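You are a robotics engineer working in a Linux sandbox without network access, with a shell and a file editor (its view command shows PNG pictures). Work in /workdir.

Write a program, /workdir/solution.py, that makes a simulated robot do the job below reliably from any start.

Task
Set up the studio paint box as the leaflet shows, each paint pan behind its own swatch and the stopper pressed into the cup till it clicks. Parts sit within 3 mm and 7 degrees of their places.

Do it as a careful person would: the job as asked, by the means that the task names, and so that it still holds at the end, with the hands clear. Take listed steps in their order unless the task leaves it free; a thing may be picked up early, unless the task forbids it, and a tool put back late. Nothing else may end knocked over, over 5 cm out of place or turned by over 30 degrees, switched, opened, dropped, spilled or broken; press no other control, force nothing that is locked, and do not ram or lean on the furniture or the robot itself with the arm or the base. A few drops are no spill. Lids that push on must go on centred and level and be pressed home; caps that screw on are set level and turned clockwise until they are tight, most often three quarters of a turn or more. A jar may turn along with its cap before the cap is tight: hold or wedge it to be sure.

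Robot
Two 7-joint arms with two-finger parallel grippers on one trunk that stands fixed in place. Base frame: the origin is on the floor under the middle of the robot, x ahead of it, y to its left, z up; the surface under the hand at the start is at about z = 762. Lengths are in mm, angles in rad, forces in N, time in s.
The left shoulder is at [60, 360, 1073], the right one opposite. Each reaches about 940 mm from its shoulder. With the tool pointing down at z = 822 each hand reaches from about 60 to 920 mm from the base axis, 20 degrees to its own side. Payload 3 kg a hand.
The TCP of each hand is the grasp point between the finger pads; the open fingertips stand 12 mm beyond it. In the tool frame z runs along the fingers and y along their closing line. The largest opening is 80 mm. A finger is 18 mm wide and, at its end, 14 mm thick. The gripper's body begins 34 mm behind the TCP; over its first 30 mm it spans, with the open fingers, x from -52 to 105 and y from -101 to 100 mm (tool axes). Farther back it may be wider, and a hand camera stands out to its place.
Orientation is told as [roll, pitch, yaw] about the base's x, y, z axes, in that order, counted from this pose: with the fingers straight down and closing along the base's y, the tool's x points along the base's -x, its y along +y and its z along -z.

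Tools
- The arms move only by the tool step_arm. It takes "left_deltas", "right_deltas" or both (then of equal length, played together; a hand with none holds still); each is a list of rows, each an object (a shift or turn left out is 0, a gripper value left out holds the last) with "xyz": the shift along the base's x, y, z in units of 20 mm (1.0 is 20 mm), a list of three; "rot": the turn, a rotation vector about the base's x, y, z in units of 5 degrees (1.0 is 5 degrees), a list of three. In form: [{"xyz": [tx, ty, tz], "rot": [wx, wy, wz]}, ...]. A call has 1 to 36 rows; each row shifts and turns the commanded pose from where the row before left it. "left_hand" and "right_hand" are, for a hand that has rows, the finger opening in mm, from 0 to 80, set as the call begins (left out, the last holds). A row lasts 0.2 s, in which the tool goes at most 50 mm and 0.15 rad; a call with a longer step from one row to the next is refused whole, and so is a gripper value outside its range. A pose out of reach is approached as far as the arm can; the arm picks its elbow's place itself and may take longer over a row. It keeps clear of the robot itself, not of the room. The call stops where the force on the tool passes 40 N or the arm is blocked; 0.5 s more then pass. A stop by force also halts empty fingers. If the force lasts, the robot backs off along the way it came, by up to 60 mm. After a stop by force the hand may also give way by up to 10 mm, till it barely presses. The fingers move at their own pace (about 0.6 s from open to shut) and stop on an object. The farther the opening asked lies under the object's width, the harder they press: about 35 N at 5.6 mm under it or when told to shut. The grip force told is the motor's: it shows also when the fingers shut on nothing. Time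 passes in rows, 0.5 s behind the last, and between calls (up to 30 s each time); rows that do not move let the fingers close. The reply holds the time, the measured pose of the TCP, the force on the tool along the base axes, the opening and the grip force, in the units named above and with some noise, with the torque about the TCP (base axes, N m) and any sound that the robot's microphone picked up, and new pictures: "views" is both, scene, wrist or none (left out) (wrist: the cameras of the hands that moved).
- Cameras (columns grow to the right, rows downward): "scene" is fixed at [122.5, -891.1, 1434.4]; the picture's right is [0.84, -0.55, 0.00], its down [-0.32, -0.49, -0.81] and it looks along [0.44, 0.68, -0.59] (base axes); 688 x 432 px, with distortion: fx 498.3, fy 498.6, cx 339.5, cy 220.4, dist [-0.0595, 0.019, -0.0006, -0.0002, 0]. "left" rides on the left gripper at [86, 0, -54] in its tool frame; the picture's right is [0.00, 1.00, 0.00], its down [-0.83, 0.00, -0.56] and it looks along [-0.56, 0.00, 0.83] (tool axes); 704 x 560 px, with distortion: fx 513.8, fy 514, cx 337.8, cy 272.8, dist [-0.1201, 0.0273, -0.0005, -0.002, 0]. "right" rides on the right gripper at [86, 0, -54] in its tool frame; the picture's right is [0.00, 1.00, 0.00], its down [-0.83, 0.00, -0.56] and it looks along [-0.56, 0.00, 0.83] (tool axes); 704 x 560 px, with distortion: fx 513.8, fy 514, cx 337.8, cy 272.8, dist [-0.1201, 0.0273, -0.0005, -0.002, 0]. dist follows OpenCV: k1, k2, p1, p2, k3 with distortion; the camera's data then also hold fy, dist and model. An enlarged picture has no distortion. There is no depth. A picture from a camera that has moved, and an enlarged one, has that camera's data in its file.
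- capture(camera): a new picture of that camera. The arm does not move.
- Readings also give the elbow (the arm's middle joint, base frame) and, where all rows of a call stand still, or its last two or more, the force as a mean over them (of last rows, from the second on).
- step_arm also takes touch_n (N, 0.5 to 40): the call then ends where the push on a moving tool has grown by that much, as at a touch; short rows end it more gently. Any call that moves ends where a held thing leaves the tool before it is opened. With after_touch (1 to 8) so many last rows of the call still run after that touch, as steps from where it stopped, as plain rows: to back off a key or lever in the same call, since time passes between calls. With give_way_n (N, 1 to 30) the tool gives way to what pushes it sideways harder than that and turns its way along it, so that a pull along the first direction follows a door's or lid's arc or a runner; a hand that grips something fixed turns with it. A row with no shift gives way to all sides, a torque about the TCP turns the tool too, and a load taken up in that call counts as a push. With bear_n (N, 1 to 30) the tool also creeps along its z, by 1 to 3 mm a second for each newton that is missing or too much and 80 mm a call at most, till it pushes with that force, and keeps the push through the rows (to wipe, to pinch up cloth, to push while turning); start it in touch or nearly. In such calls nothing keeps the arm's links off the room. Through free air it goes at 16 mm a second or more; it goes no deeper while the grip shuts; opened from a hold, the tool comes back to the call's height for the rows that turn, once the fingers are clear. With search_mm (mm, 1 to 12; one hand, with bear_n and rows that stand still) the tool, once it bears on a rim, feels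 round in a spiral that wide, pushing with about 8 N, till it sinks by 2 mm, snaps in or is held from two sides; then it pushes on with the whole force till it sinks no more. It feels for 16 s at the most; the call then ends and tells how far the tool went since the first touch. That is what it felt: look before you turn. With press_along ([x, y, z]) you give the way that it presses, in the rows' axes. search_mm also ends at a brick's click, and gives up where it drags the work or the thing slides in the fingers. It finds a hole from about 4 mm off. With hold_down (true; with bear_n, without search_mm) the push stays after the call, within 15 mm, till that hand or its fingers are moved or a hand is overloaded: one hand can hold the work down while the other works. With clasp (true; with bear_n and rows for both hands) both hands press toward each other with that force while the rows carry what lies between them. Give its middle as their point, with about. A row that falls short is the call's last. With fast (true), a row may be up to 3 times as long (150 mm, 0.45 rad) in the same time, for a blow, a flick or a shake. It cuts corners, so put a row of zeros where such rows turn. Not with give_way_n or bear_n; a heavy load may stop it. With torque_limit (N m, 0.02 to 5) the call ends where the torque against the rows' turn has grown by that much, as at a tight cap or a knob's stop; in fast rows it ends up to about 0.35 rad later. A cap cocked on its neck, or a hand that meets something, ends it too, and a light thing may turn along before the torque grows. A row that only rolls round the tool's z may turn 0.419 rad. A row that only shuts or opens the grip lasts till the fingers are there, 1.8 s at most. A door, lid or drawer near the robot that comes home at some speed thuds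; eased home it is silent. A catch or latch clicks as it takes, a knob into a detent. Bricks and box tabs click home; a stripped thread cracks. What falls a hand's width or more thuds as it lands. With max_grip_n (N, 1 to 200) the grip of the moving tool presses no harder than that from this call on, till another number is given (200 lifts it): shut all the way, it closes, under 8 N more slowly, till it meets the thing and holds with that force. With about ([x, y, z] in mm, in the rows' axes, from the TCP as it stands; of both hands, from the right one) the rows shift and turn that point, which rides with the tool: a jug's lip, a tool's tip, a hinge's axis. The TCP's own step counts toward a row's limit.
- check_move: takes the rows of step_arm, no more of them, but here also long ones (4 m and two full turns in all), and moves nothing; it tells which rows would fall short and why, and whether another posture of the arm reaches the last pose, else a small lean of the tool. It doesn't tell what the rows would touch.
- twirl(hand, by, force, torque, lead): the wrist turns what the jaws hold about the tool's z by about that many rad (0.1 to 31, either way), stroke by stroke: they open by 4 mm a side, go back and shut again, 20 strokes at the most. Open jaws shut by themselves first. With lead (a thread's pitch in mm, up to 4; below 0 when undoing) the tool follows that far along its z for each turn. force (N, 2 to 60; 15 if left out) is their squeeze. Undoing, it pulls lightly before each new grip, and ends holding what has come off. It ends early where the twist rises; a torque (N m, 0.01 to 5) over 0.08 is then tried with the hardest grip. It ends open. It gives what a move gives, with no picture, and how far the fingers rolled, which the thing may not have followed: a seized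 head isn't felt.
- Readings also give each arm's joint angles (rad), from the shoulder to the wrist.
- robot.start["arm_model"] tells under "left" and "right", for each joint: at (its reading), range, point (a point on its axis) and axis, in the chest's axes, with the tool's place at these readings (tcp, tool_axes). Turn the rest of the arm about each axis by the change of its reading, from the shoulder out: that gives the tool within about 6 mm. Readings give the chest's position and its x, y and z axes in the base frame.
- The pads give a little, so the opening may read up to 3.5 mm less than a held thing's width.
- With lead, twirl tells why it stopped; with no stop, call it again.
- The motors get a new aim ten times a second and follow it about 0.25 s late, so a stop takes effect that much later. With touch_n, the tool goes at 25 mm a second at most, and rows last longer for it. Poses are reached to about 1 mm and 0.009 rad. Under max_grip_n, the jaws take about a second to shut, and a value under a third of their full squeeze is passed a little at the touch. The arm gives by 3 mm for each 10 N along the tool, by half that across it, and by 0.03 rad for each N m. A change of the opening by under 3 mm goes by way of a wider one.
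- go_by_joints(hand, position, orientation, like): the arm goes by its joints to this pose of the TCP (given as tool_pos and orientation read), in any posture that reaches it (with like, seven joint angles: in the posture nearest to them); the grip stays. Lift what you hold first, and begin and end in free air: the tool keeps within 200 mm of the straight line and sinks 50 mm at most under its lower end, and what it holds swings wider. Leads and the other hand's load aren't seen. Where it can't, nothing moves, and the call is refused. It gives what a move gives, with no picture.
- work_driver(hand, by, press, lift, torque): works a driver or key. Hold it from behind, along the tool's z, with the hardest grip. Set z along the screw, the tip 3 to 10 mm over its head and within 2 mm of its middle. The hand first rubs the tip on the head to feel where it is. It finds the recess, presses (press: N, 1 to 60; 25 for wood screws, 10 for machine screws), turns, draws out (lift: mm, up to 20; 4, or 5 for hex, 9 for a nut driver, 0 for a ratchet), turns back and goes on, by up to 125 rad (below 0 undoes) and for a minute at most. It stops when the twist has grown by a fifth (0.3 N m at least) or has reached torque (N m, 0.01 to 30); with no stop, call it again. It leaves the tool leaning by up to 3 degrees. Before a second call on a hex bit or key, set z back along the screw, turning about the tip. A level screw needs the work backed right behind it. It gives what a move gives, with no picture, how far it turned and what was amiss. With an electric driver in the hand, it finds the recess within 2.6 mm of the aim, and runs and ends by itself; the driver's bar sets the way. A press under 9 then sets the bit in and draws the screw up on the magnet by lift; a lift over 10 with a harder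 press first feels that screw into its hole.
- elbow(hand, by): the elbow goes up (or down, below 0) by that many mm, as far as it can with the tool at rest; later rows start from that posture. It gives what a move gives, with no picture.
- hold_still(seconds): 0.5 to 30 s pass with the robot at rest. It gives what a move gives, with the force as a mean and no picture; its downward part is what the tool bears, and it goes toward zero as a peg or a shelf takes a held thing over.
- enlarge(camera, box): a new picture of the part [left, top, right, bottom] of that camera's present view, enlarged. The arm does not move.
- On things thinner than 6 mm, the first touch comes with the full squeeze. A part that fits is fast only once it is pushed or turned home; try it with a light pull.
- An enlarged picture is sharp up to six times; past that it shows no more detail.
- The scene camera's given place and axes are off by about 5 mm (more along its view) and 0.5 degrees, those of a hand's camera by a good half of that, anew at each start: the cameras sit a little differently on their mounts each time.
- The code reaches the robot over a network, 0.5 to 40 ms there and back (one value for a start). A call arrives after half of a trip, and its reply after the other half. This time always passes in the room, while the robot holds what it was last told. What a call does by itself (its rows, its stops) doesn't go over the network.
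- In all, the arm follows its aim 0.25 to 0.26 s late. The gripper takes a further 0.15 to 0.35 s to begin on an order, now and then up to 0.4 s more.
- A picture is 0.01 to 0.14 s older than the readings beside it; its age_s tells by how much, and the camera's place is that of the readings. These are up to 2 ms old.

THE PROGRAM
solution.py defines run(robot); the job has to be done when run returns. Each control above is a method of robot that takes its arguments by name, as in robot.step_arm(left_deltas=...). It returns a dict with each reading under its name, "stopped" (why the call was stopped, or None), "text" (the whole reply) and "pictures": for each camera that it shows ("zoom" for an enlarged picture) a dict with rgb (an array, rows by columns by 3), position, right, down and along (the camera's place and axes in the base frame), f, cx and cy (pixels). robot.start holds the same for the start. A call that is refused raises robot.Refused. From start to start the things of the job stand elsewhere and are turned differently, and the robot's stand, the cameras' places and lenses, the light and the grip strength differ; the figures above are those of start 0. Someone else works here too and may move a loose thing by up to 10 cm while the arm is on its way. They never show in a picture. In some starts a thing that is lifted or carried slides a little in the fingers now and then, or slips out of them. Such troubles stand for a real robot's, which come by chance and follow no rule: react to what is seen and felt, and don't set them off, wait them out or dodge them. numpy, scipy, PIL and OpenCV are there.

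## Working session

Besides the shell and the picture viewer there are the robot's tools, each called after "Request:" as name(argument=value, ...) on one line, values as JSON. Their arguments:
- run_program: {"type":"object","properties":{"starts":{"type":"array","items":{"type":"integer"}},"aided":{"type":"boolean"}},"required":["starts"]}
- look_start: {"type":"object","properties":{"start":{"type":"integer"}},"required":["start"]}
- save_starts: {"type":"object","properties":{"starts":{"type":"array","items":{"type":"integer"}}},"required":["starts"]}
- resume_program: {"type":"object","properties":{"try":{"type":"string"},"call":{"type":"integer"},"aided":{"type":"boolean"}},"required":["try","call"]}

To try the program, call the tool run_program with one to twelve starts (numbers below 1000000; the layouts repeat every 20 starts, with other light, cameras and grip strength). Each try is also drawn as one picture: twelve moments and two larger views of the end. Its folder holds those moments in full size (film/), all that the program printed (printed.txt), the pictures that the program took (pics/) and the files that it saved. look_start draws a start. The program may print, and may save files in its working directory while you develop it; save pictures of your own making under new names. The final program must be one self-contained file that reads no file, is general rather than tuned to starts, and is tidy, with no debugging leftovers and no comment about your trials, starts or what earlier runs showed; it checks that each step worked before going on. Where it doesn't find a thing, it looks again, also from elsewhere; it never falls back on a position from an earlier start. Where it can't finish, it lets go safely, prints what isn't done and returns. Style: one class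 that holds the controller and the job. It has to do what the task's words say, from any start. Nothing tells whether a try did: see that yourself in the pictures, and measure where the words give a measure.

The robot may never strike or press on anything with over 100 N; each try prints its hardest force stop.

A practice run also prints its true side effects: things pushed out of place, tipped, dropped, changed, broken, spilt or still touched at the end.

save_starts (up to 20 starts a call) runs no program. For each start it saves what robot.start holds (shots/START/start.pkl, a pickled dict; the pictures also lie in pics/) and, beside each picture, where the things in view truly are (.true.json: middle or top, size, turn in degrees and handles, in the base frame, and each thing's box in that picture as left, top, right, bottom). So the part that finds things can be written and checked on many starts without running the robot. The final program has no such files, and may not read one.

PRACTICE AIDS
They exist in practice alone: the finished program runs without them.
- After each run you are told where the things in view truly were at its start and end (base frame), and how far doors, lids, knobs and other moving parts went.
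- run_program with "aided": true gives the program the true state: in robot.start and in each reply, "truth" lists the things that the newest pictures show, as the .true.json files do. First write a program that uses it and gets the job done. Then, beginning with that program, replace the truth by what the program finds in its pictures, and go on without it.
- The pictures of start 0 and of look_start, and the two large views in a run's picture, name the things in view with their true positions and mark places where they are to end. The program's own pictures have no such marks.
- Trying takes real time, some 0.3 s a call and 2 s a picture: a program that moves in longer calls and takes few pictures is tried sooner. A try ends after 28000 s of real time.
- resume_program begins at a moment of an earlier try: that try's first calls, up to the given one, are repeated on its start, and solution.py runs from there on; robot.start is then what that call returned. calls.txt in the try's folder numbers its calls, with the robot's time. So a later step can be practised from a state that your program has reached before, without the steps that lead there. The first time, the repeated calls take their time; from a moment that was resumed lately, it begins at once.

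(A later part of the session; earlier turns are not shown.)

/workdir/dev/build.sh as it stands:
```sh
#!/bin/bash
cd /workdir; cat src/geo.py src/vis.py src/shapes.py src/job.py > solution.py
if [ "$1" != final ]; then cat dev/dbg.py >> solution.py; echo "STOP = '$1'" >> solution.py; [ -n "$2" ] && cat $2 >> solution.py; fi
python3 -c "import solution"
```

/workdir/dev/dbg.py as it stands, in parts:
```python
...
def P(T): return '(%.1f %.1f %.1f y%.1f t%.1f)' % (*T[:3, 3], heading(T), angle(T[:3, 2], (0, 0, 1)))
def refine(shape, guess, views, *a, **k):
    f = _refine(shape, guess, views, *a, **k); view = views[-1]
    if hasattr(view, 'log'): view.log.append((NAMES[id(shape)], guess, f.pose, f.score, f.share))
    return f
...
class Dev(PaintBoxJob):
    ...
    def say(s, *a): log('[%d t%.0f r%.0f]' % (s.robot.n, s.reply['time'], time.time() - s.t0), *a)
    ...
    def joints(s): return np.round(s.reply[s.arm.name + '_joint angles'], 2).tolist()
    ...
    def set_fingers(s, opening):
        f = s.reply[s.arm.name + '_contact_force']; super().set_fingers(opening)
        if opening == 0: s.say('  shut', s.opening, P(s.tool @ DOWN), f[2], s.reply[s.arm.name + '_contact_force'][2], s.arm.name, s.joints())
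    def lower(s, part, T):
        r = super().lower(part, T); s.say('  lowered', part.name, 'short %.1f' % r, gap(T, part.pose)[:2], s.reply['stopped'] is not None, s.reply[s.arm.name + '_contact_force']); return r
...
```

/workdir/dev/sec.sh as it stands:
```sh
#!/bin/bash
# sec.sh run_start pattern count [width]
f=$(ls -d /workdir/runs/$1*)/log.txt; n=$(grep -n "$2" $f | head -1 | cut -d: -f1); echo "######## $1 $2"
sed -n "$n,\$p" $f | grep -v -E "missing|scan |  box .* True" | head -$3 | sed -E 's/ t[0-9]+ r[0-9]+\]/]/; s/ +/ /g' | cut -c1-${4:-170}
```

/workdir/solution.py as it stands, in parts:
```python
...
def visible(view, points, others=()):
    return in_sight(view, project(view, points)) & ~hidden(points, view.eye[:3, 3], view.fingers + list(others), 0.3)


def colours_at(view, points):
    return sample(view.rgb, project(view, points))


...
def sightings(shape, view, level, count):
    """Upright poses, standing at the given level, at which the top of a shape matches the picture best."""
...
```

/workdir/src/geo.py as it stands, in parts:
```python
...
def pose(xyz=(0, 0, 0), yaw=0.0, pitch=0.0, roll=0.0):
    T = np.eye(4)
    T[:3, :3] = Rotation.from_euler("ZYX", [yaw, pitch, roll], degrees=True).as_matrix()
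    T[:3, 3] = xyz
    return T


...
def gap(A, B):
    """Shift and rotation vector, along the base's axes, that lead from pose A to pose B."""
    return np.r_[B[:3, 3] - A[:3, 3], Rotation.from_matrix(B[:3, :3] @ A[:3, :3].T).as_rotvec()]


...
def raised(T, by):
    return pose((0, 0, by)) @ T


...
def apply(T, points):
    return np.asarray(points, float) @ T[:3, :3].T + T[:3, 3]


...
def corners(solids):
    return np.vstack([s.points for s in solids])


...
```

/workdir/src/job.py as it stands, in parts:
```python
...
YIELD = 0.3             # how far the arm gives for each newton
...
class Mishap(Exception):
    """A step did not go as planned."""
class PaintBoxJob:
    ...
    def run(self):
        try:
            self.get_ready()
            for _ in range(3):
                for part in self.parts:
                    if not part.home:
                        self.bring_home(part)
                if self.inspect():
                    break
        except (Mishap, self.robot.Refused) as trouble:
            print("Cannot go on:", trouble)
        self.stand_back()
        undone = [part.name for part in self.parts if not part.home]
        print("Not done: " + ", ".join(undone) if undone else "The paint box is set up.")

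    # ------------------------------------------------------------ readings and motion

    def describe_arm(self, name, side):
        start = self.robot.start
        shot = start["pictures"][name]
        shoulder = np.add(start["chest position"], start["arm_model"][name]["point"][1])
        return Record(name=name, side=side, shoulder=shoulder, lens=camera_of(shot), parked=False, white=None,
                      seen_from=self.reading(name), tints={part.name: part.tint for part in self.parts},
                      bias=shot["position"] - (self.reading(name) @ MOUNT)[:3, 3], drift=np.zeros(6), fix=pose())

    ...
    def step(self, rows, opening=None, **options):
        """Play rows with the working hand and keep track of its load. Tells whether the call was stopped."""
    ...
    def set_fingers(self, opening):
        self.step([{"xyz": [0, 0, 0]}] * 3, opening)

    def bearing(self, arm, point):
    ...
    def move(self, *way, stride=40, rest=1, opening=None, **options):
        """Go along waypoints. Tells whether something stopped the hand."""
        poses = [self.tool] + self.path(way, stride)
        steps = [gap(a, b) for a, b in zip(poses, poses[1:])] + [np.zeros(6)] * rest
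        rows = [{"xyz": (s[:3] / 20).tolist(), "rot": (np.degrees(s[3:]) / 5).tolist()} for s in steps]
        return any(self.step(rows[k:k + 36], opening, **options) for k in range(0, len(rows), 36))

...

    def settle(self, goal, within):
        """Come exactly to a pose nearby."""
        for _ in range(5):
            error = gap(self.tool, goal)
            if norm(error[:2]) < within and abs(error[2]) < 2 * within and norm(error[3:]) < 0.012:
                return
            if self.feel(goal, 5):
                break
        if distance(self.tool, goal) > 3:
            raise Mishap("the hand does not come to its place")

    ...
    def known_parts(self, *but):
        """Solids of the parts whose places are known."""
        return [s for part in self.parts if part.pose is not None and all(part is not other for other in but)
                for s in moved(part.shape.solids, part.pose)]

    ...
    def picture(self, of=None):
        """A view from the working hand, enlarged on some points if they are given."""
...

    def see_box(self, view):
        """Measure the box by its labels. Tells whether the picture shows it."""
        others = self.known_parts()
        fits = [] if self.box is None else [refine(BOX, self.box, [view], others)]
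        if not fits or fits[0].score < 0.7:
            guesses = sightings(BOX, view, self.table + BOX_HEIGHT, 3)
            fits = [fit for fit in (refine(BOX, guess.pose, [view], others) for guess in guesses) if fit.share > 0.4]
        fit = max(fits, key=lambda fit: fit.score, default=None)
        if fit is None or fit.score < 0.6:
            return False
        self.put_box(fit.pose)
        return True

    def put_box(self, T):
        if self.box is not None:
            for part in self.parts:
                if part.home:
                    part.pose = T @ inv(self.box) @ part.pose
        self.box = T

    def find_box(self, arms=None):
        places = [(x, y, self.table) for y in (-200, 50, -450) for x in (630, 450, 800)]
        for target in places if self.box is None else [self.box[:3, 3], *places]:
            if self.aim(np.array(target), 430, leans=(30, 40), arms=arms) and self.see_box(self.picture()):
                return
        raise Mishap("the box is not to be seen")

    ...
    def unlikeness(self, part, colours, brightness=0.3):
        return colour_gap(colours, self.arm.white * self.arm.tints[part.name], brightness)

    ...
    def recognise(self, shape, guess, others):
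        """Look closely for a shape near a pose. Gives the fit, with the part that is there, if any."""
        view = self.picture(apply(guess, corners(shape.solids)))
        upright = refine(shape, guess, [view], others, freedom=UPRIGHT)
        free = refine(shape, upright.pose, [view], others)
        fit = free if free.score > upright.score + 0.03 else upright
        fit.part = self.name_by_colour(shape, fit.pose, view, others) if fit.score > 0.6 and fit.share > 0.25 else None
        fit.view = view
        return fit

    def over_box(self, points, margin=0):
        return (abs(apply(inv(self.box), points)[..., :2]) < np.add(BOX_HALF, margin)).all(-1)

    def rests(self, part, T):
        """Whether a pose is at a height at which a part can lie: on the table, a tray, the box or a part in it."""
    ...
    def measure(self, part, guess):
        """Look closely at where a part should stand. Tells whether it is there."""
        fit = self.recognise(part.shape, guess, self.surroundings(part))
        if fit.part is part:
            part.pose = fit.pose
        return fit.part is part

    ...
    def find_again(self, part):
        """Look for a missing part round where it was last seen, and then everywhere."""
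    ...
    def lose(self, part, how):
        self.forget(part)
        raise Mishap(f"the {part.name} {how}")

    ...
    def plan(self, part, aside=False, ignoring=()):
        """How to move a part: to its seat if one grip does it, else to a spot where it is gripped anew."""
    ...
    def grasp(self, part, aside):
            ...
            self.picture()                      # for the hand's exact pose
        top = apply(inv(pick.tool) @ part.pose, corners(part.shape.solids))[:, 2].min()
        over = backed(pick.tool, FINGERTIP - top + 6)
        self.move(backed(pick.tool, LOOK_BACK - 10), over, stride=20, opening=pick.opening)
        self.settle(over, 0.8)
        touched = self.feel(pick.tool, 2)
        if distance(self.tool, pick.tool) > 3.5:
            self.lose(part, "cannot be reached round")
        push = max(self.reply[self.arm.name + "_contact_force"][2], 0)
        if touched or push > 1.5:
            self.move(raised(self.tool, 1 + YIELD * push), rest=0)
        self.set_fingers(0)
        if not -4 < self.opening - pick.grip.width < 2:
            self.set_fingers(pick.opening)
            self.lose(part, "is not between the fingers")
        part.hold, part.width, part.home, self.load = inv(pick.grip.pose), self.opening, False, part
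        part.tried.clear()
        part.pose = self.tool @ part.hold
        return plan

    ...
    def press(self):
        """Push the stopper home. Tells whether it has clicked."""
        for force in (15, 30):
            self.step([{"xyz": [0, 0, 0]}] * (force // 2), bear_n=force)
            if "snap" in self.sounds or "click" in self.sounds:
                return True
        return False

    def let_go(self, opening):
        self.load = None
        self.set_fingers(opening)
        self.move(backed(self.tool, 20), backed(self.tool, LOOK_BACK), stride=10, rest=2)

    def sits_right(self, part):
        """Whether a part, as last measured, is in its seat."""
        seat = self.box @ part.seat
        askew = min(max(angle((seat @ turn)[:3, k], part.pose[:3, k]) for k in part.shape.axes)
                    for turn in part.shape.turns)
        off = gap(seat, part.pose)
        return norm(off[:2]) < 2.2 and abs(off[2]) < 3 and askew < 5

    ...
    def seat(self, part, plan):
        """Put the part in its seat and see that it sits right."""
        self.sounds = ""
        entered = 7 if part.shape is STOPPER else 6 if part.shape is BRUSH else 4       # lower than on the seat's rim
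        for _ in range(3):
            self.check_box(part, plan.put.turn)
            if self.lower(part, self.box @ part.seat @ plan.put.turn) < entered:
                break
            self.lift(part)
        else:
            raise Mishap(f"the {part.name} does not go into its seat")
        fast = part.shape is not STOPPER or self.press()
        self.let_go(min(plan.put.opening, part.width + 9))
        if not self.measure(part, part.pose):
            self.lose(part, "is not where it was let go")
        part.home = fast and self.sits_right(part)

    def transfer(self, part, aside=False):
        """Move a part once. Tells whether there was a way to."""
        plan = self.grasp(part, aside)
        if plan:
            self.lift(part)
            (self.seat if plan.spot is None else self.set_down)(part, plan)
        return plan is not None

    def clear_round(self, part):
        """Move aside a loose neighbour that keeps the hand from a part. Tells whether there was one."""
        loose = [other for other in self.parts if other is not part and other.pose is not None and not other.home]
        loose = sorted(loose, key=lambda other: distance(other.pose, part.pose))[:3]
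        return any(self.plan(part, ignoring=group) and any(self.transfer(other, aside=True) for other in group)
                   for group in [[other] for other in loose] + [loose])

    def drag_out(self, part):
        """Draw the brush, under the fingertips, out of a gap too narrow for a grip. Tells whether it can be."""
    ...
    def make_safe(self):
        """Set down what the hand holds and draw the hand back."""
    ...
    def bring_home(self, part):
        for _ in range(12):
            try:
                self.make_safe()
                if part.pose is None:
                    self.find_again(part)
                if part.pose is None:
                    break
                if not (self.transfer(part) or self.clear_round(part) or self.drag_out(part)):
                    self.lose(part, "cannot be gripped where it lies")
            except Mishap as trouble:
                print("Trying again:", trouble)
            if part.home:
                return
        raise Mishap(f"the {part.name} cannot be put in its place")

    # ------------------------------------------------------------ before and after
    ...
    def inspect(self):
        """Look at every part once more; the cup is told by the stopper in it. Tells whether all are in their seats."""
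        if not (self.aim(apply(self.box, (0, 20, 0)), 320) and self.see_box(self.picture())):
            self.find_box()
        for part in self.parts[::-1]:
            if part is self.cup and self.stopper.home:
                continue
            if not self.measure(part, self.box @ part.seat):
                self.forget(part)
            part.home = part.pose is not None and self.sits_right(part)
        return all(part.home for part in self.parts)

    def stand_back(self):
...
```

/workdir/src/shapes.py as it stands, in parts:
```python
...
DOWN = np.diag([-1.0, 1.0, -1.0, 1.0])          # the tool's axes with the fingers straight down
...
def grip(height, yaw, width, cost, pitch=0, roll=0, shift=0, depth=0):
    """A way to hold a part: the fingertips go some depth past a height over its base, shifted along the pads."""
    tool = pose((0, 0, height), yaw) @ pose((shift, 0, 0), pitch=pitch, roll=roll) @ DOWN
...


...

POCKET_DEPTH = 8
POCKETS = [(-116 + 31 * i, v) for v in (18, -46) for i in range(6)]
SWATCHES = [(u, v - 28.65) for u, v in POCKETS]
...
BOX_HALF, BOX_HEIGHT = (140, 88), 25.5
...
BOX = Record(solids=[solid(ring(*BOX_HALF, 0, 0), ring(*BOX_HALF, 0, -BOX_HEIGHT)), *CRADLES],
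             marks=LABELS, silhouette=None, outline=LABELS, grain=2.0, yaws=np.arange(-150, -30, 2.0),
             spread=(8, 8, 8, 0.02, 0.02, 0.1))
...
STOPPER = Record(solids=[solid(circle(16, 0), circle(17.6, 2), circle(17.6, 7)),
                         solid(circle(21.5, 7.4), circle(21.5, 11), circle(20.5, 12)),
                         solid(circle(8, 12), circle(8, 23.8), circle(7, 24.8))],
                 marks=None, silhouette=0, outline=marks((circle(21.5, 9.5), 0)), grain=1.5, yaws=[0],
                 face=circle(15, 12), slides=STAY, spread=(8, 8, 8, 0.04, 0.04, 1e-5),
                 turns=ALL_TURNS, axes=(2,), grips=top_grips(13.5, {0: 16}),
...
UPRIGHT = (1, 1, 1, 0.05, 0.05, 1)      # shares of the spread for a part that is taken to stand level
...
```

```bash
cd /workdir; python - <<'E'
def sub(p,old,new):
    s=open(p).read(); assert s.count(old)==1,(s.count(old),old); open(p,'w').write(s.replace(old,new))
J='src/job.py'
sub(J,'''            for _ in range(3):
                for part in self.parts:
                    if not part.home:
                        self.bring_home(part)
                if self.inspect():
                    break
''','''            for _ in range(2 * len(self.parts)):
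                if self.due():
                    self.bring_home(self.due())
                elif self.inspect():
                    break
''')
sub(J,'''    # ------------------------------------------------------------ readings and motion
''','''    def due(self):
        """The first part that is not in its seat, if any."""
        return next((part for part in self.parts if not part.home), None)

    # ------------------------------------------------------------ readings and motion
''')
sub(J,'''        self.step([{"xyz": [0, 0, 0]}] * 3, opening)
''','''        """Tells whether the fingers were halted on their way."""
        return self.step([{"xyz": [0, 0, 0]}] * 3, opening)
''')
sub(J,'''    def settle(self, goal, within):
''','''    def ease_off(self):
        """Rise till the fingers bear on nothing, so that they drag nothing along when they move."""
        push = max(self.reply[self.arm.name + "_contact_force"][2], 0)
        self.move(raised(self.tool, 1 + YIELD * push), rest=0)

    def settle(self, goal, within):
''')
sub(J,'''        push = max(self.reply[self.arm.name + "_contact_force"][2], 0)
        if touched or push > 1.5:
            self.move(raised(self.tool, 1 + YIELD * push), rest=0)
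        self.set_fingers(0)
        if not -4 < self.opening - pick.grip.width < 2:
''','''        if touched or self.reply[self.arm.name + "_contact_force"][2] > 1.5:
            self.ease_off()
        if self.set_fingers(0) or not -4 < self.opening - pick.grip.width < 2:
''')
sub(J,'''    def see_box(self, view):
        """Measure the box by its labels. Tells whether the picture shows it."""
        others = self.known_parts()
        fits = [] if self.box is None else [refine(BOX, self.box, [view], others)]
        if not fits or fits[0].score < 0.7:
            guesses = sightings(BOX, view, self.table + BOX_HEIGHT, 3)
            fits = [fit for fit in (refine(BOX, guess.pose, [view], others) for guess in guesses) if fit.share > 0.4]
        fit = max(fits, key=lambda fit: fit.score, default=None)
        if fit is None or fit.score < 0.6:
            return False
''','''    def shows_swatches(self, T, view, others):
        """Whether, with the box at T, the swatches in sight have their own colours."""
        spots = apply(T, [(u, v, 0.4) for u, v in SWATCHES])
        gaps = np.array([self.unlikeness(pan, colour) for pan, colour in zip(self.pans, colours_at(view, spots))])
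        shown = visible(view, spots, others)
        return shown.any() and gaps[shown].mean() < 0.3

    def see_box(self, view):
        """Measure the box by its labels, whose edges repeat at each pocket. Tells whether the picture shows it."""
        others, calibrated = self.known_parts(), self.arm.white is not None

        def fitted(guesses):
            fits = (refine(BOX, guess, [view], others) for guess in guesses)
            return [fit for fit in fits if not calibrated or self.shows_swatches(fit.pose, view, others)]

        least = 0.75 if calibrated else 0.6
        fits = [] if self.box is None else fitted([self.box])
        if not fits or fits[0].score < least + 0.1:
            guesses = [guess.pose @ pose((by * POCKET_PITCH, 0, 0))
                       for guess, by in product(sightings(BOX, view, self.table + BOX_HEIGHT, 3), (0, -1, 1))]
            fits += [fit for fit in fitted(guesses) if fit.share > 0.4]
        fit = max(fits, key=lambda fit: fit.score, default=None)
        if fit is None or fit.score < least:
            return False
''')
sub('src/shapes.py','''POCKET_DEPTH = 8
POCKETS = [(-116 + 31 * i, v)''','''POCKET_DEPTH, POCKET_PITCH = 8, 31
POCKETS = [(-116 + POCKET_PITCH * i, v)''')
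sub(J,'''        view = self.picture(apply(guess, corners(shape.solids)))
        upright = refine(shape, guess, [view], others, freedom=UPRIGHT)
        free = refine(shape, upright.pose, [view], others)
        fit = free if free.score > upright.score + 0.03 else upright
''','''        view = self.picture(apply(guess, corners(shape.solids)))

        def fitted(x, y):
            upright = refine(shape, pose((x, y, 0)) @ guess, [view], others, freedom=UPRIGHT)
            free = refine(shape, upright.pose, [view], others)
            return free if free.score > upright.score + 0.03 else upright

        fit = fitted(0, 0)
        if fit.score < 0.9:     # it may have caught on the wrong edges
            retries = (fitted(x, y) for x, y in product((-4, 4), repeat=2))
            fit = next((retry for retry in retries if retry.score > 0.94), fit)
''')
sub(J,'''        else:
            raise Mishap(f"the {part.name} does not go into its seat")
        fast = part.shape is not STOPPER or self.press()
        self.let_go(min(plan.put.opening, part.width + 9))
        if not self.measure(part, part.pose):
            self.lose(part, "is not where it was let go")
''','''        else:
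            self.make_safe()
            self.inspect()      # another part may have got into the seat
            raise Mishap(f"the {part.name} does not go into its seat")
        fast = part.shape is not STOPPER or self.press()
        if part.shape is not STOPPER:
            self.ease_off()
        self.let_go(min(plan.put.opening, part.width + 9))
        if not self.measure(part, part.pose):
            self.lose(part, "is not where it was let go")
        if not self.sits_right(part):       # the box may have shifted
            self.find_box([self.arm])
''')
sub(J,'''            if part.home:
                return
        raise Mishap(f"the {part.name} cannot be put''','''            if part is not self.due():
                return
        raise Mishap(f"the {part.name} cannot be put''')
sub(J,'''        """Look at every part once more; the cup is told by the stopper in it. Tells whether all are in their seats."""''',
'''        """Look again at the seated parts; the cup is told by the stopper in it. Tells whether all are in place."""''')
sub(J,'''            if part is self.cup and self.stopper.home:
''','''            if not part.home or part is self.cup and self.stopper.home:
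''')
sub(J,'''        return all(part.home for part in self.parts)
''','''        return self.due() is None
''')
D='dev/dbg.py'
sub(D,'''super().set_fingers(opening)
        if opening == 0: s.say('  shut', s.opening, P(s.tool @ DOWN), f[2], s.reply[s.arm.name + '_contact_force'][2], s.arm.name, s.joints())
''','''r = super().set_fingers(opening)
        if opening == 0: s.say('  shut', s.opening, P(s.tool @ DOWN), f[2], s.reply[s.arm.name + '_contact_force'][2], s.arm.name, s.joints())
        return r
''')
E
bash dev/build.sh final; awk 'length>120' solution.py; cat dev/drop.py | head -40; grep -n "class Record\|Record =" -A3 src/geo.py
```

```text
# practice only: lets parts go on the way, to exercise the recovery
ROUGH = 0.3
SHARE = {'white pan': 0.5, 'dish': 0.5, 'cup': 0.6, 'stopper': 0.6, 'brush': 1.0}
PANS = 0.1
Base = Dev
class Dev(Base):
    def __init__(s, robot):
        super().__init__(robot); s.rng = np.random.default_rng(int(abs(sum(robot.start['right_tool_pos']) * 1000) + time.time()) % 2**31); s.dropped = set(); s.rummaged = 0
    def check_box(s, part, turn):
        if part.name in s.dropped or s.rng.random() > SHARE.get(part.name, PANS):
            s.dropped.add(part.name); return super().check_box(part, turn)
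        s.dropped.add(part.name)
        goal = s.aloft(part, s.box @ part.seat @ turn, 20)
        u, v, _ = apply(inv(s.box), goal[:3, 3]); via = pose(s.box[:3, :3] @ (np.clip(u, -116, 25) - u, np.clip(v, -46, 0) - v, 0)) @ goal
        poses = [s.tool] + s.path([via, goal], 30)
        k = int(s.rng.integers(len(poses) // 4, len(poses))); rough = s.rng.random() < ROUGH and part.shape is not BRUSH
        here = poses[k]; d = (poses[min(k + 1, len(poses) - 1)][:3, 3] - here[:3, 3])
        if rough:
            tilted = raised(here, s.rng.uniform(10, 30)) @ pose(pitch=s.rng.uniform(30, 45))
            if s.strain(s.arm, tilted) < np.inf and apart(moved(s.hand_solids(80), tilted), s.obstacles(s.table, part), 10): here = tilted
            else: here = raised(here, 25)
        s.travel(here)
        s.load = None; s.say('DROP', part.name, 'rough' if rough else 'plain', P(part.pose), d)
        s.step([{'xyz': (d / 20).tolist()}] * 2, min(80, part.width + 25))
        part.pose = s.tool @ part.hold
        s.lose(part, 'was dropped')
    def rummage(s, part, target):
        s.rummaged += 1
        if s.rummaged > 2: raise Mishap('dev: not found')
        super().rummage(part, target)
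    def find_again(s, part):
        s.rummaged = 0
        try: super().find_again(part)
        except Mishap as e:
            if 'dev' not in str(e): raise
    def aim(s, *a, **k):
        return super().aim(*a, **k)
```

```bash
cd /workdir; cat > dev/shift.py <<'E'
# practice only: wrong beliefs about the box, and a pan in its neighbour's pocket
Base = Dev
class Dev(Base):
    def __init__(s, robot):
        super().__init__(robot); s.done = set(); s.rng = np.random.default_rng(int(abs(sum(robot.start['right_tool_pos']) * 1000)))
        s.wrong = s.pans[int(s.rng.choice([1, 3, 7, 10]))]
    def once(s, key):
        new = key not in s.done; s.done.add(key); return new
    def check_box(s, part, turn):
        shift = {'red pan': (31, 0, 0), 'purple pan': (-31, 1, 0), 'beige pan': (-30, 6, 0), 'brown pan': (2, 7, 0), 'dish': (-5, -4, 0), 'cup': (31, 0, 0), 'brush': (-31, 0, 0)}.get(part.name)
        if shift and s.once(part.name):
            s.say('SHIFT', part.name, shift); true = s.box; s.put_box(s.box @ pose(shift)); super().check_box(part, turn)
            s.say('SHIFT left', gap(true, s.box)[:3]); return
        super().check_box(part, turn)
    def let_go(s, opening):
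        part = s.load; super().let_go(opening)
        if part.name == 'teal pan' and s.once('after'):
            s.say('SHIFT after'); s.put_box(s.box @ pose((1, 4, 0)))
    def bring_home(s, part):
        if part is s.wrong and s.once('wrong'):
            seat = part.seat; part.seat = pose((31, 0, 0)) @ seat; s.say('SHIFT wrong pocket', part.name)
            super().bring_home(part); part.seat = seat; part.pose = s.box @ seat
        else: super().bring_home(part)
E
bash dev/build.sh none dev/shift.py
```

```text
(no output)
```

Request:
run_program(starts=[248,245,241,253], aided=true)

```text
start 248: the program ran to its end; ended at 792 s after 555 calls; force stops 0; side effects: none; picture: runs/025_start248/film.png
truly, at the start (base frame, mm): studio paint box middle [663.0, -235.0, 781.0], turned -92.0 degrees; yellow paint pan middle [611.0, -481.0, 778.0], turned -86.0 degrees; orange paint pan middle [609.0, 16.0, 778.0], turned -92.0 degrees; red paint pan middle [675.0, -38.0, 778.0], turned -90.0 degrees; pink paint pan middle [609.0, 124.0, 778.0], turned -95.0 degrees; purple paint pan middle [612.0, -589.0, 778.0], turned -94.0 degrees; blue paint pan middle [691.0, 71.0, 778.0], turned -45.0 degrees; teal paint pan middle [609.0, -38.0, 778.0], turned -85.0 degrees; green paint pan middle [602.0, -541.0, 778.0], turned -63.0 degrees; beige paint pan middle [675.0, 16.0, 778.0], turned -86.0 degrees; brown paint pan middle [611.0, -427.0, 778.0], turned -93.0 degrees; black paint pan middle [609.0, 70.0, 778.0], turned -88.0 degrees; white paint pan middle [675.0, 124.0, 778.0], turned -89.0 degrees; mixing dish middle [704.0, -439.0, 779.0], turned -89.0 degrees; water cup middle [704.0, -517.0, 789.0], turned -89.0 degrees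; studio paintbrush middle [735.0, 40.0, 782.0], turned 180.0 degrees
truly, at the end (base frame, mm): studio paint box middle [663.0, -235.0, 781.0], turned -92.0 degrees; yellow paint pan middle [684.0, -120.0, 787.0], turned -92.0 degrees; orange paint pan middle [683.0, -150.0, 787.0], turned -92.0 degrees; red paint pan middle [682.0, -181.0, 787.0], turned -92.0 degrees; pink paint pan middle [682.0, -213.0, 787.0], turned -92.0 degrees; purple paint pan middle [681.0, -243.0, 787.0], turned -92.0 degrees; blue paint pan middle [680.0, -275.0, 787.0], turned -92.0 degrees; teal paint pan middle [620.0, -118.0, 787.0], turned -91.0 degrees; green paint pan middle [619.0, -148.0, 787.0], turned 88.0 degrees; beige paint pan middle [618.0, -180.0, 787.0], turned -92.0 degrees; brown paint pan middle [617.0, -211.0, 787.0], turned -92.0 degrees; black paint pan middle [616.0, -273.0, 787.0], turned -91.0 degrees; white paint pan middle [520.0, -284.0, 769.0], turned -152.0 degrees; mixing dish middle [704.0, -439.0, 779.0], turned -89.0 degrees; water cup middle [704.0, -517.0, 789.0], turned -89.0 degrees; studio paintbrush middle [735.0, 40.0, 782.0], turned 180.0 degrees
Cannot go on: the white pan cannot be put in its place
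Not done: white pan, dish, cup, stopper, brush

start 245: the program ran to its end; ended at 898 s after 561 calls; force stops 0; side effects: none; picture: runs/025_start245/film.png
truly, at the start (base frame, mm): studio paint box middle [751.0, -186.0, 781.0], turned -91.0 degrees; yellow paint pan middle [709.0, -446.0, 778.0], turned -87.0 degrees; orange paint pan middle [709.0, 66.0, 778.0], turned -92.0 degrees; red paint pan middle [775.0, 12.0, 778.0], turned -90.0 degrees; pink paint pan middle [709.0, 174.0, 778.0], turned -95.0 degrees; purple paint pan middle [709.0, -554.0, 778.0], turned -95.0 degrees; blue paint pan middle [775.0, 120.0, 778.0], turned -93.0 degrees; teal paint pan middle [709.0, 12.0, 778.0], turned -85.0 degrees; green paint pan middle [709.0, -500.0, 778.0], turned -91.0 degrees; beige paint pan middle [775.0, 66.0, 778.0], turned -86.0 degrees; brown paint pan middle [709.0, -392.0, 778.0], turned -94.0 degrees; black paint pan middle [709.0, 120.0, 778.0], turned -88.0 degrees; white paint pan middle [775.0, 174.0, 778.0], turned -89.0 degrees; mixing dish middle [807.0, -380.0, 779.0], turned -37.0 degrees; water cup middle [802.0, -483.0, 789.0], turned -90.0 degrees; studio paintbrush middle [835.0, 90.0, 782.0], turned 180.0 degrees
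truly, at the end (base frame, mm): studio paint box middle [751.0, -186.0, 781.0], turned -91.0 degrees; yellow paint pan middle [771.0, -71.0, 787.0], turned -91.0 degrees; orange paint pan middle [771.0, -101.0, 787.0], turned -91.0 degrees; red paint pan middle [770.0, -133.0, 787.0], turned -91.0 degrees; pink paint pan middle [769.0, -164.0, 787.0], turned -91.0 degrees; purple paint pan middle [769.0, -194.0, 787.0], turned -91.0 degrees; blue paint pan middle [768.0, -226.0, 787.0], turned -91.0 degrees; teal paint pan middle [707.0, -69.0, 787.0], turned -91.0 degrees; green paint pan middle [707.0, -100.0, 787.0], turned -91.0 degrees; beige paint pan middle [706.0, -131.0, 787.0], turned -91.0 degrees; brown paint pan middle [705.0, -162.0, 787.0], turned -91.0 degrees; black paint pan middle [705.0, -224.0, 787.0], turned -91.0 degrees; white paint pan middle [609.0, -283.0, 769.0], turned -151.0 degrees; mixing dish middle [807.0, -380.0, 779.0], turned -37.0 degrees; water cup middle [802.0, -483.0, 789.0], turned -90.0 degrees; studio paintbrush middle [835.0, 90.0, 782.0], turned 180.0 degrees
Cannot go on: the white pan cannot be put in its place
Not done: white pan, dish, cup, stopper, brush

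start 241: the program ran to its end; ended at 505 s after 352 calls; force stops 0; side effects: none; picture: runs/025_start241/film.png
truly, at the start (base frame, mm): studio paint box middle [619.0, -246.0, 781.0], turned -90.0 degrees; yellow paint pan middle [540.0, -501.0, 778.0], turned 133.0 degrees; orange paint pan middle [559.0, 16.0, 778.0], turned -92.0 degrees; red paint pan middle [625.0, -38.0, 778.0], turned -90.0 degrees; pink paint pan middle [559.0, 124.0, 778.0], turned -95.0 degrees; purple paint pan middle [548.0, -598.0, 778.0], turned 9.0 degrees; blue paint pan middle [625.0, 70.0, 778.0], turned -93.0 degrees; teal paint pan middle [559.0, -38.0, 778.0], turned -85.0 degrees; green paint pan middle [559.0, -550.0, 778.0], turned -91.0 degrees; beige paint pan middle [625.0, 16.0, 778.0], turned -86.0 degrees; brown paint pan middle [559.0, -442.0, 778.0], turned -94.0 degrees; black paint pan middle [559.0, 70.0, 778.0], turned -88.0 degrees; white paint pan middle [622.0, 141.0, 778.0], turned -77.0 degrees; mixing dish middle [662.0, -447.0, 779.0], turned 57.0 degrees; water cup middle [652.0, -533.0, 789.0], turned -90.0 degrees; studio paintbrush middle [685.0, 40.0, 782.0], turned -180.0 degrees
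truly, at the end (base frame, mm): studio paint box middle [619.0, -246.0, 781.0], turned -90.0 degrees; orange paint pan middle [637.0, -192.0, 787.0], turned -90.0 degrees; red paint pan middle [479.0, -197.0, 769.0], turned -90.0 degrees; pink paint pan middle [559.0, 124.0, 778.0], turned -95.0 degrees; purple paint pan middle [548.0, -598.0, 778.0], turned 9.0 degrees; blue paint pan middle [625.0, 70.0, 778.0], turned -93.0 degrees; teal paint pan middle [559.0, -38.0, 778.0], turned -85.0 degrees; green paint pan middle [559.0, -550.0, 778.0], turned -91.0 degrees; beige paint pan middle [625.0, 16.0, 778.0], turned -86.0 degrees; brown paint pan middle [559.0, -442.0, 778.0], turned -94.0 degrees; black paint pan middle [559.0, 70.0, 778.0], turned -88.0 degrees; white paint pan middle [622.0, 141.0, 778.0], turned -77.0 degrees; mixing dish middle [662.0, -447.0, 779.0], turned 57.0 degrees; water cup middle [652.0, -533.0, 789.0], turned -90.0 degrees; studio paintbrush middle [685.0, 40.0, 782.0], turned -180.0 degrees; cup stopper middle [652.0, -618.0, 782.0], turned -126.0 degrees
Cannot go on: the red pan cannot be put in its place
Not done: red pan, pink pan, purple pan, blue pan, teal pan, green pan, beige pan, brown pan, black pan, white pan, dish, cup, stopper, brush

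start 253: the program ran to its end; ended at 556 s after 388 calls; force stops 0; side effects: none; picture: runs/025_start253/film.png
truly, at the start (base frame, mm): studio paint box middle [667.0, -290.0, 781.0], turned -90.0 degrees; yellow paint pan middle [609.0, -546.0, 778.0], turned -87.0 degrees; orange paint pan middle [609.0, -34.0, 778.0], turned -92.0 degrees; red paint pan middle [675.0, -88.0, 778.0], turned -90.0 degrees; pink paint pan middle [609.0, 74.0, 778.0], turned -95.0 degrees; purple paint pan middle [609.0, -654.0, 778.0], turned -95.0 degrees; blue paint pan middle [675.0, 20.0, 778.0], turned -93.0 degrees; teal paint pan middle [596.0, -82.0, 778.0], turned 63.0 degrees; green paint pan middle [609.0, -600.0, 778.0], turned -91.0 degrees; beige paint pan middle [675.0, -34.0, 778.0], turned -86.0 degrees; brown paint pan middle [608.0, -483.0, 778.0], turned 5.0 degrees; black paint pan middle [609.0, 20.0, 778.0], turned -88.0 degrees; white paint pan middle [675.0, 74.0, 778.0], turned -89.0 degrees; mixing dish middle [702.0, -505.0, 779.0], turned -90.0 degrees; water cup middle [702.0, -583.0, 789.0], turned -90.0 degrees; studio paintbrush middle [735.0, -10.0, 782.0], turned 180.0 degrees
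truly, at the end (base frame, mm): studio paint box middle [667.0, -290.0, 781.0], turned -90.0 degrees; yellow paint pan middle [685.0, -175.0, 787.0], turned -90.0 degrees; orange paint pan middle [685.0, -205.0, 787.0], turned -90.0 degrees; red paint pan middle [685.0, -236.0, 787.0], turned -90.0 degrees; pink paint pan middle [685.0, -298.0, 787.0], turned -90.0 degrees; purple paint pan middle [528.0, -341.0, 769.0], turned -150.0 degrees; blue paint pan middle [675.0, 20.0, 778.0], turned -93.0 degrees; teal paint pan middle [596.0, -82.0, 778.0], turned 63.0 degrees; green paint pan middle [609.0, -600.0, 778.0], turned -91.0 degrees; beige paint pan middle [675.0, -34.0, 778.0], turned -86.0 degrees; brown paint pan middle [608.0, -483.0, 778.0], turned 5.0 degrees; black paint pan middle [609.0, 20.0, 778.0], turned -88.0 degrees; white paint pan middle [675.0, 74.0, 778.0], turned -89.0 degrees; mixing dish middle [702.0, -505.0, 779.0], turned -90.0 degrees; water cup middle [702.0, -583.0, 789.0], turned -90.0 degrees; studio paintbrush middle [735.0, -10.0, 782.0], turned 180.0 degrees
Cannot go on: the purple pan cannot be put in its place
Not done: purple pan, blue pan, teal pan, green pan, beige pan, brown pan, black pan, white pan, dish, cup, stopper, brush
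```

```bash
cd /workdir; cp keep/solution_v3.py solution.py; grep -h "SHIFT" runs/025_start248/log.txt runs/025_start245/log.txt | sed -E 's/ t[0-9]+ r[0-9]+\]/]/' | tr '\n' ';'; echo; bash dev/sec.sh 025_start241 "== red pan" 40 150; for r in 248 245 241 253; do grep -h "Trying" runs/025_start$r/log.txt | sort | uniq -c; done
```

```text
[111] SHIFT red pan (31, 0, 0);[113] SHIFT left [-0.1 -0.2 -0.1];[164] SHIFT purple pan (-31, 1, 0);[166] SHIFT left [ 0.1 -0.3  0.1];[216] SHIFT after;[244] SHIFT beige pan (-30, 6, 0);[246] SHIFT left [-0.   0.1 -0.2];[262] SHIFT brown pan (2, 7, 0);[264] SHIFT left [-0.2 -0.   0.2];[276] SHIFT wrong pocket black pan;[99] SHIFT red pan (31, 0, 0);[101] SHIFT left [ 0.1 -0.2  0.1];[148] SHIFT purple pan (-31, 1, 0);[150] SHIFT left [ 0.1 -0.2  0.1];[214] SHIFT after;[257] SHIFT beige pan (-30, 6, 0);[259] SHIFT left [-0.1  0.4 -0.1];[274] SHIFT brown pan (2, 7, 0);[276] SHIFT left [ 0.1 -0.2  0.2];[287] SHIFT wrong pocket black pan;
######## 025_start241 == red pan
[93] == red pan right [-0.32, 0.58, 0.62, 2.0, -0.52, 0.72, -0.94]
[93] plan red pan right w38 open 50/50 cost 1.0 pick (625.2 -38.2 791.4 y90.1 t0.0) put (636.8 -192.5 799.3 y90.3 t0.3) 0.9s
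[95] see PAN red pan (624.8 -38.3 770.1 y-0.3 t0.0) s1.00/1.00 v1.00 [-0.3 -0.1 0.4] [(0.02, 'red'), (0.34, 'orange')]
[95] plan red pan right w38 open 50/50 cost 1.0 pick (624.8 -38.3 791.8 y89.7 t0.0) put (636.8 -192.5 799.3 y90.3 t0.3) 0.8s
[101] shut 37.0 (624.0 -37.3 792.2 y89.8 t0.3) 0.3 -0.2 right [0.01, 0.82, 0.56, 1.77, -0.62, 0.74, -0.67]
[102] SHIFT red pan (31, 0, 0)
[104] SHIFT left [0.2 0.2 0.1]
[107] in fingers fit (636.3 -192.1 794.5 y0.3 t0.5) s0.97 v0.84 n1 moved [ 0. -0.9 -0.7] slid [ 0.8 -0.2 0.4] [-0.3 -0.7 0. ] w 37.0
Trying again: the hand does not come to its place
[115] see PAN red pan (478.7 -197.2 759.8 y-0.0 t0.2) s1.00/1.00 v1.00 [-0.1 -1.1 -0.1] [(0.06, 'red'), (0.32, 'orange')]
[116] plan red pan right w38 open 50/50 cost 0.5 pick (478.7 -197.2 781.5 y90.0 t0.0) put (637.0 -192.3 799.5 y90.3 t0.3) 0.7s
[118] see PAN red pan (478.9 -197.4 759.8 y-0.0 t0.2) s1.00/1.00 v1.00 [ 0.2 -0.2 0.1] [(0.07, 'red'), (0.31, 'orange')]
[118] plan red pan right w38 open 50/50 cost 0.5 pick (478.9 -197.4 781.5 y90.0 t0.0) put (637.0 -192.3 799.5 y90.3 t0.3) 0.8s
[124] shut 37.2 (478.8 -197.6 782.1 y89.8 t0.2) -0.3 0.6 right [-0.25, 0.42, 0.51, 2.5, -0.67, 0.34, -0.71]
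[130] in fingers fit (636.6 -190.8 794.9 y0.1 t0.8) s0.97 v0.84 n1 moved [-0.2 -0.2 -0.4] slid [-0.3 -0.2 0.4] [-0.4 -0.5 0.2] w 37.2
Trying again: the hand does not come to its place
[138] see PAN red pan (478.5 -197.5 760.0 y0.0 t0.0) s1.00/1.00 v1.00 [ 0.4 -0.1 -0.1] [(0.08, 'red'), (0.31, 'orange')]
[139] plan red pan right w38 open 50/50 cost 0.5 pick (478.5 -197.5 781.7 y90.0 t0.0) put (637.0 -192.1 799.4 y90.2 t0.2) 0.8s
[141] see PAN red pan (478.7 -197.6 759.9 y0.1 t0.0) s1.00/1.00 v1.00 [ 0.2 -0.1 -0.1] [(0.07, 'red'), (0.31, 'orange')]
[141] plan red pan right w38 open 50/50 cost 0.5 pick (478.7 -197.6 781.6 y90.1 t0.0) put (637.0 -192.1 799.4 y90.2 t0.2) 0.8s
[145] shut 37.0 (477.9 -195.6 783.3 y90.0 t0.2) 0.5 -0.5 right [-0.24, 0.42, 0.5, 2.5, -0.65, 0.33, -0.72]
[151] in fingers fit (638.0 -193.4 794.8 y-0.1 t0.5) s0.95 v0.85 n2 moved [ 0.1 -1.9 -1.5] slid [ 2. -0.2 1.5] [-0.5 -0.1 0.5] w 37.0
Trying again: the hand does not come to its place
[159] see PAN red pan (474.7 -195.1 759.7 y0.5 t0.1) s1.00/1.00 v1.00 [-3.4 1. 0. ] [(0.09, 'red'), (0.31, 'orange')]
[160] plan red pan right w38 open 50/50 cost 0.5 pick (474.7 -195.1 781.4 y90.5 t0.0) put (636.8 -192.3 799.4 y90.3 t0.3) 1.0s
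[162] see PAN red pan (474.6 -195.1 759.9 y0.5 t0.1) s1.00/1.00 v1.00 [-0.1 -0.1 0.2] [(0.07, 'red'), (0.31, 'orange')]
[162] plan red pan right w38 open 50/50 cost 0.5 pick (474.6 -195.1 781.6 y90.5 t0.0) put (636.8 -192.3 799.4 y90.3 t0.3) 0.7s
[166] shut 37.1 (474.1 -194.7 782.3 y90.6 t0.3) 0.2 -0.4 right [-0.24, 0.42, 0.5, 2.51, -0.64, 0.32, -0.74]
[172] in fingers fit (637.1 -192.1 794.9 y0.2 t0.5) s0.97 v0.84 n1 moved [ 0. -0.4 -0.8] slid [ 0.4 -0.2 0.7] [-0.3 -0. 0.4] w 37.1
Trying again: the hand does not come to its place
[180] see PAN red pan (478.6 -196.6 759.8 y0.3 t0.2) s1.00/1.00 v1.00 [-0.4 -0.4 -0.1] [(0.06, 'red'), (0.31, 'orange')]
[181] plan red pan right w38 open 50/50 cost 0.5 pick (478.6 -196.6 781.5 y90.3 t0.0) put (636.7 -192.3 799.5 y90.3 t0.3) 0.6s
[183] see PAN red pan (478.6 -196.6 759.8 y0.3 t0.3) s1.00/1.00 v1.00 [-0. 0. -0.] [(0.07, 'red'), (0.31, 'orange')]
[183] plan red pan right w38 open 50/50 cost 0.5 pick (478.6 -196.6 781.5 y90.3 t0.0) put (636.7 -192.3 799.5 y90.3 t0.3) 0.8s
[187] shut 37.4 (478.4 -196.2 780.3 y90.2 t0.3) -0.3 -0.3 right [-0.2, 0.42, 0.46, 2.5, -0.62, 0.31, -0.75]
[193] in fingers fit (637.8 -192.5 794.9 y0.4 t0.6) s0.98 v0.84 n1 moved [ 0. -0.3 1.2] slid [ 0.5 -0.2 -1.1] [-0.3 -0.1 -0.1] w 37.4
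Trying again: the hand does not come to its place
[201] see PAN red pan (479.3 -197.5 759.9 y0.1 t0.2) s1.00/1.00 v1.00 [-0.4 -0.3 -0.1] [(0.05, 'red'), (0.32, 'orange')]
[202] plan red pan right w38 open 50/50 cost 0.5 pick (479.3 -197.5 781.6 y90.1 t0.0) put (636.7 -192.4 799.2 y90.3 t0.3) 0.7s
[204] see PAN red pan (479.2 -197.4 760.1 y0.1 t0.2) s1.00/1.00 v1.00 [-0.1 0.1 0.2] [(0.06, 'red'), (0.32, 'orange')]
     12 Trying again: the hand does not come to its place
     11 Trying again: the hand does not come to its place
      1 Trying again: the white pan slipped out of the fingers
     12 Trying again: the hand does not come to its place
     12 Trying again: the hand does not come to its place
```

```bash
cd /workdir; python - <<'E'
def sub(p,old,new):
    s=open(p).read(); assert s.count(old)==1,(s.count(old),old); open(p,'w').write(s.replace(old,new))
J='src/job.py'
sub(J,'''            self.make_safe()
            self.inspect()      # another part may have got into the seat
''','')
sub(J,'''        for _ in range(12):
            try:
                self.make_safe()
                if part.pose is None:
                    self.find_again(part)
                if part.pose is None:
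                    break
                if not (self.transfer(part) or self.clear_round(part) or self.drag_out(part)):
''','''        """Work at a part until it is in its seat, or an earlier one is found not to be."""
        for _ in range(24):
            try:
                held = self.load is not None
                self.make_safe()
                if held:        # it has not gone into its seat, where another part may lie
                    self.inspect()
                elif part.pose is None:
                    self.find_again(part)
                    if part.pose is None:
                        break
                elif not (self.transfer(part) or self.clear_round(part) or self.drag_out(part)):
''')
E
bash dev/build.sh none dev/shift.py
```

```text
(no output)
```

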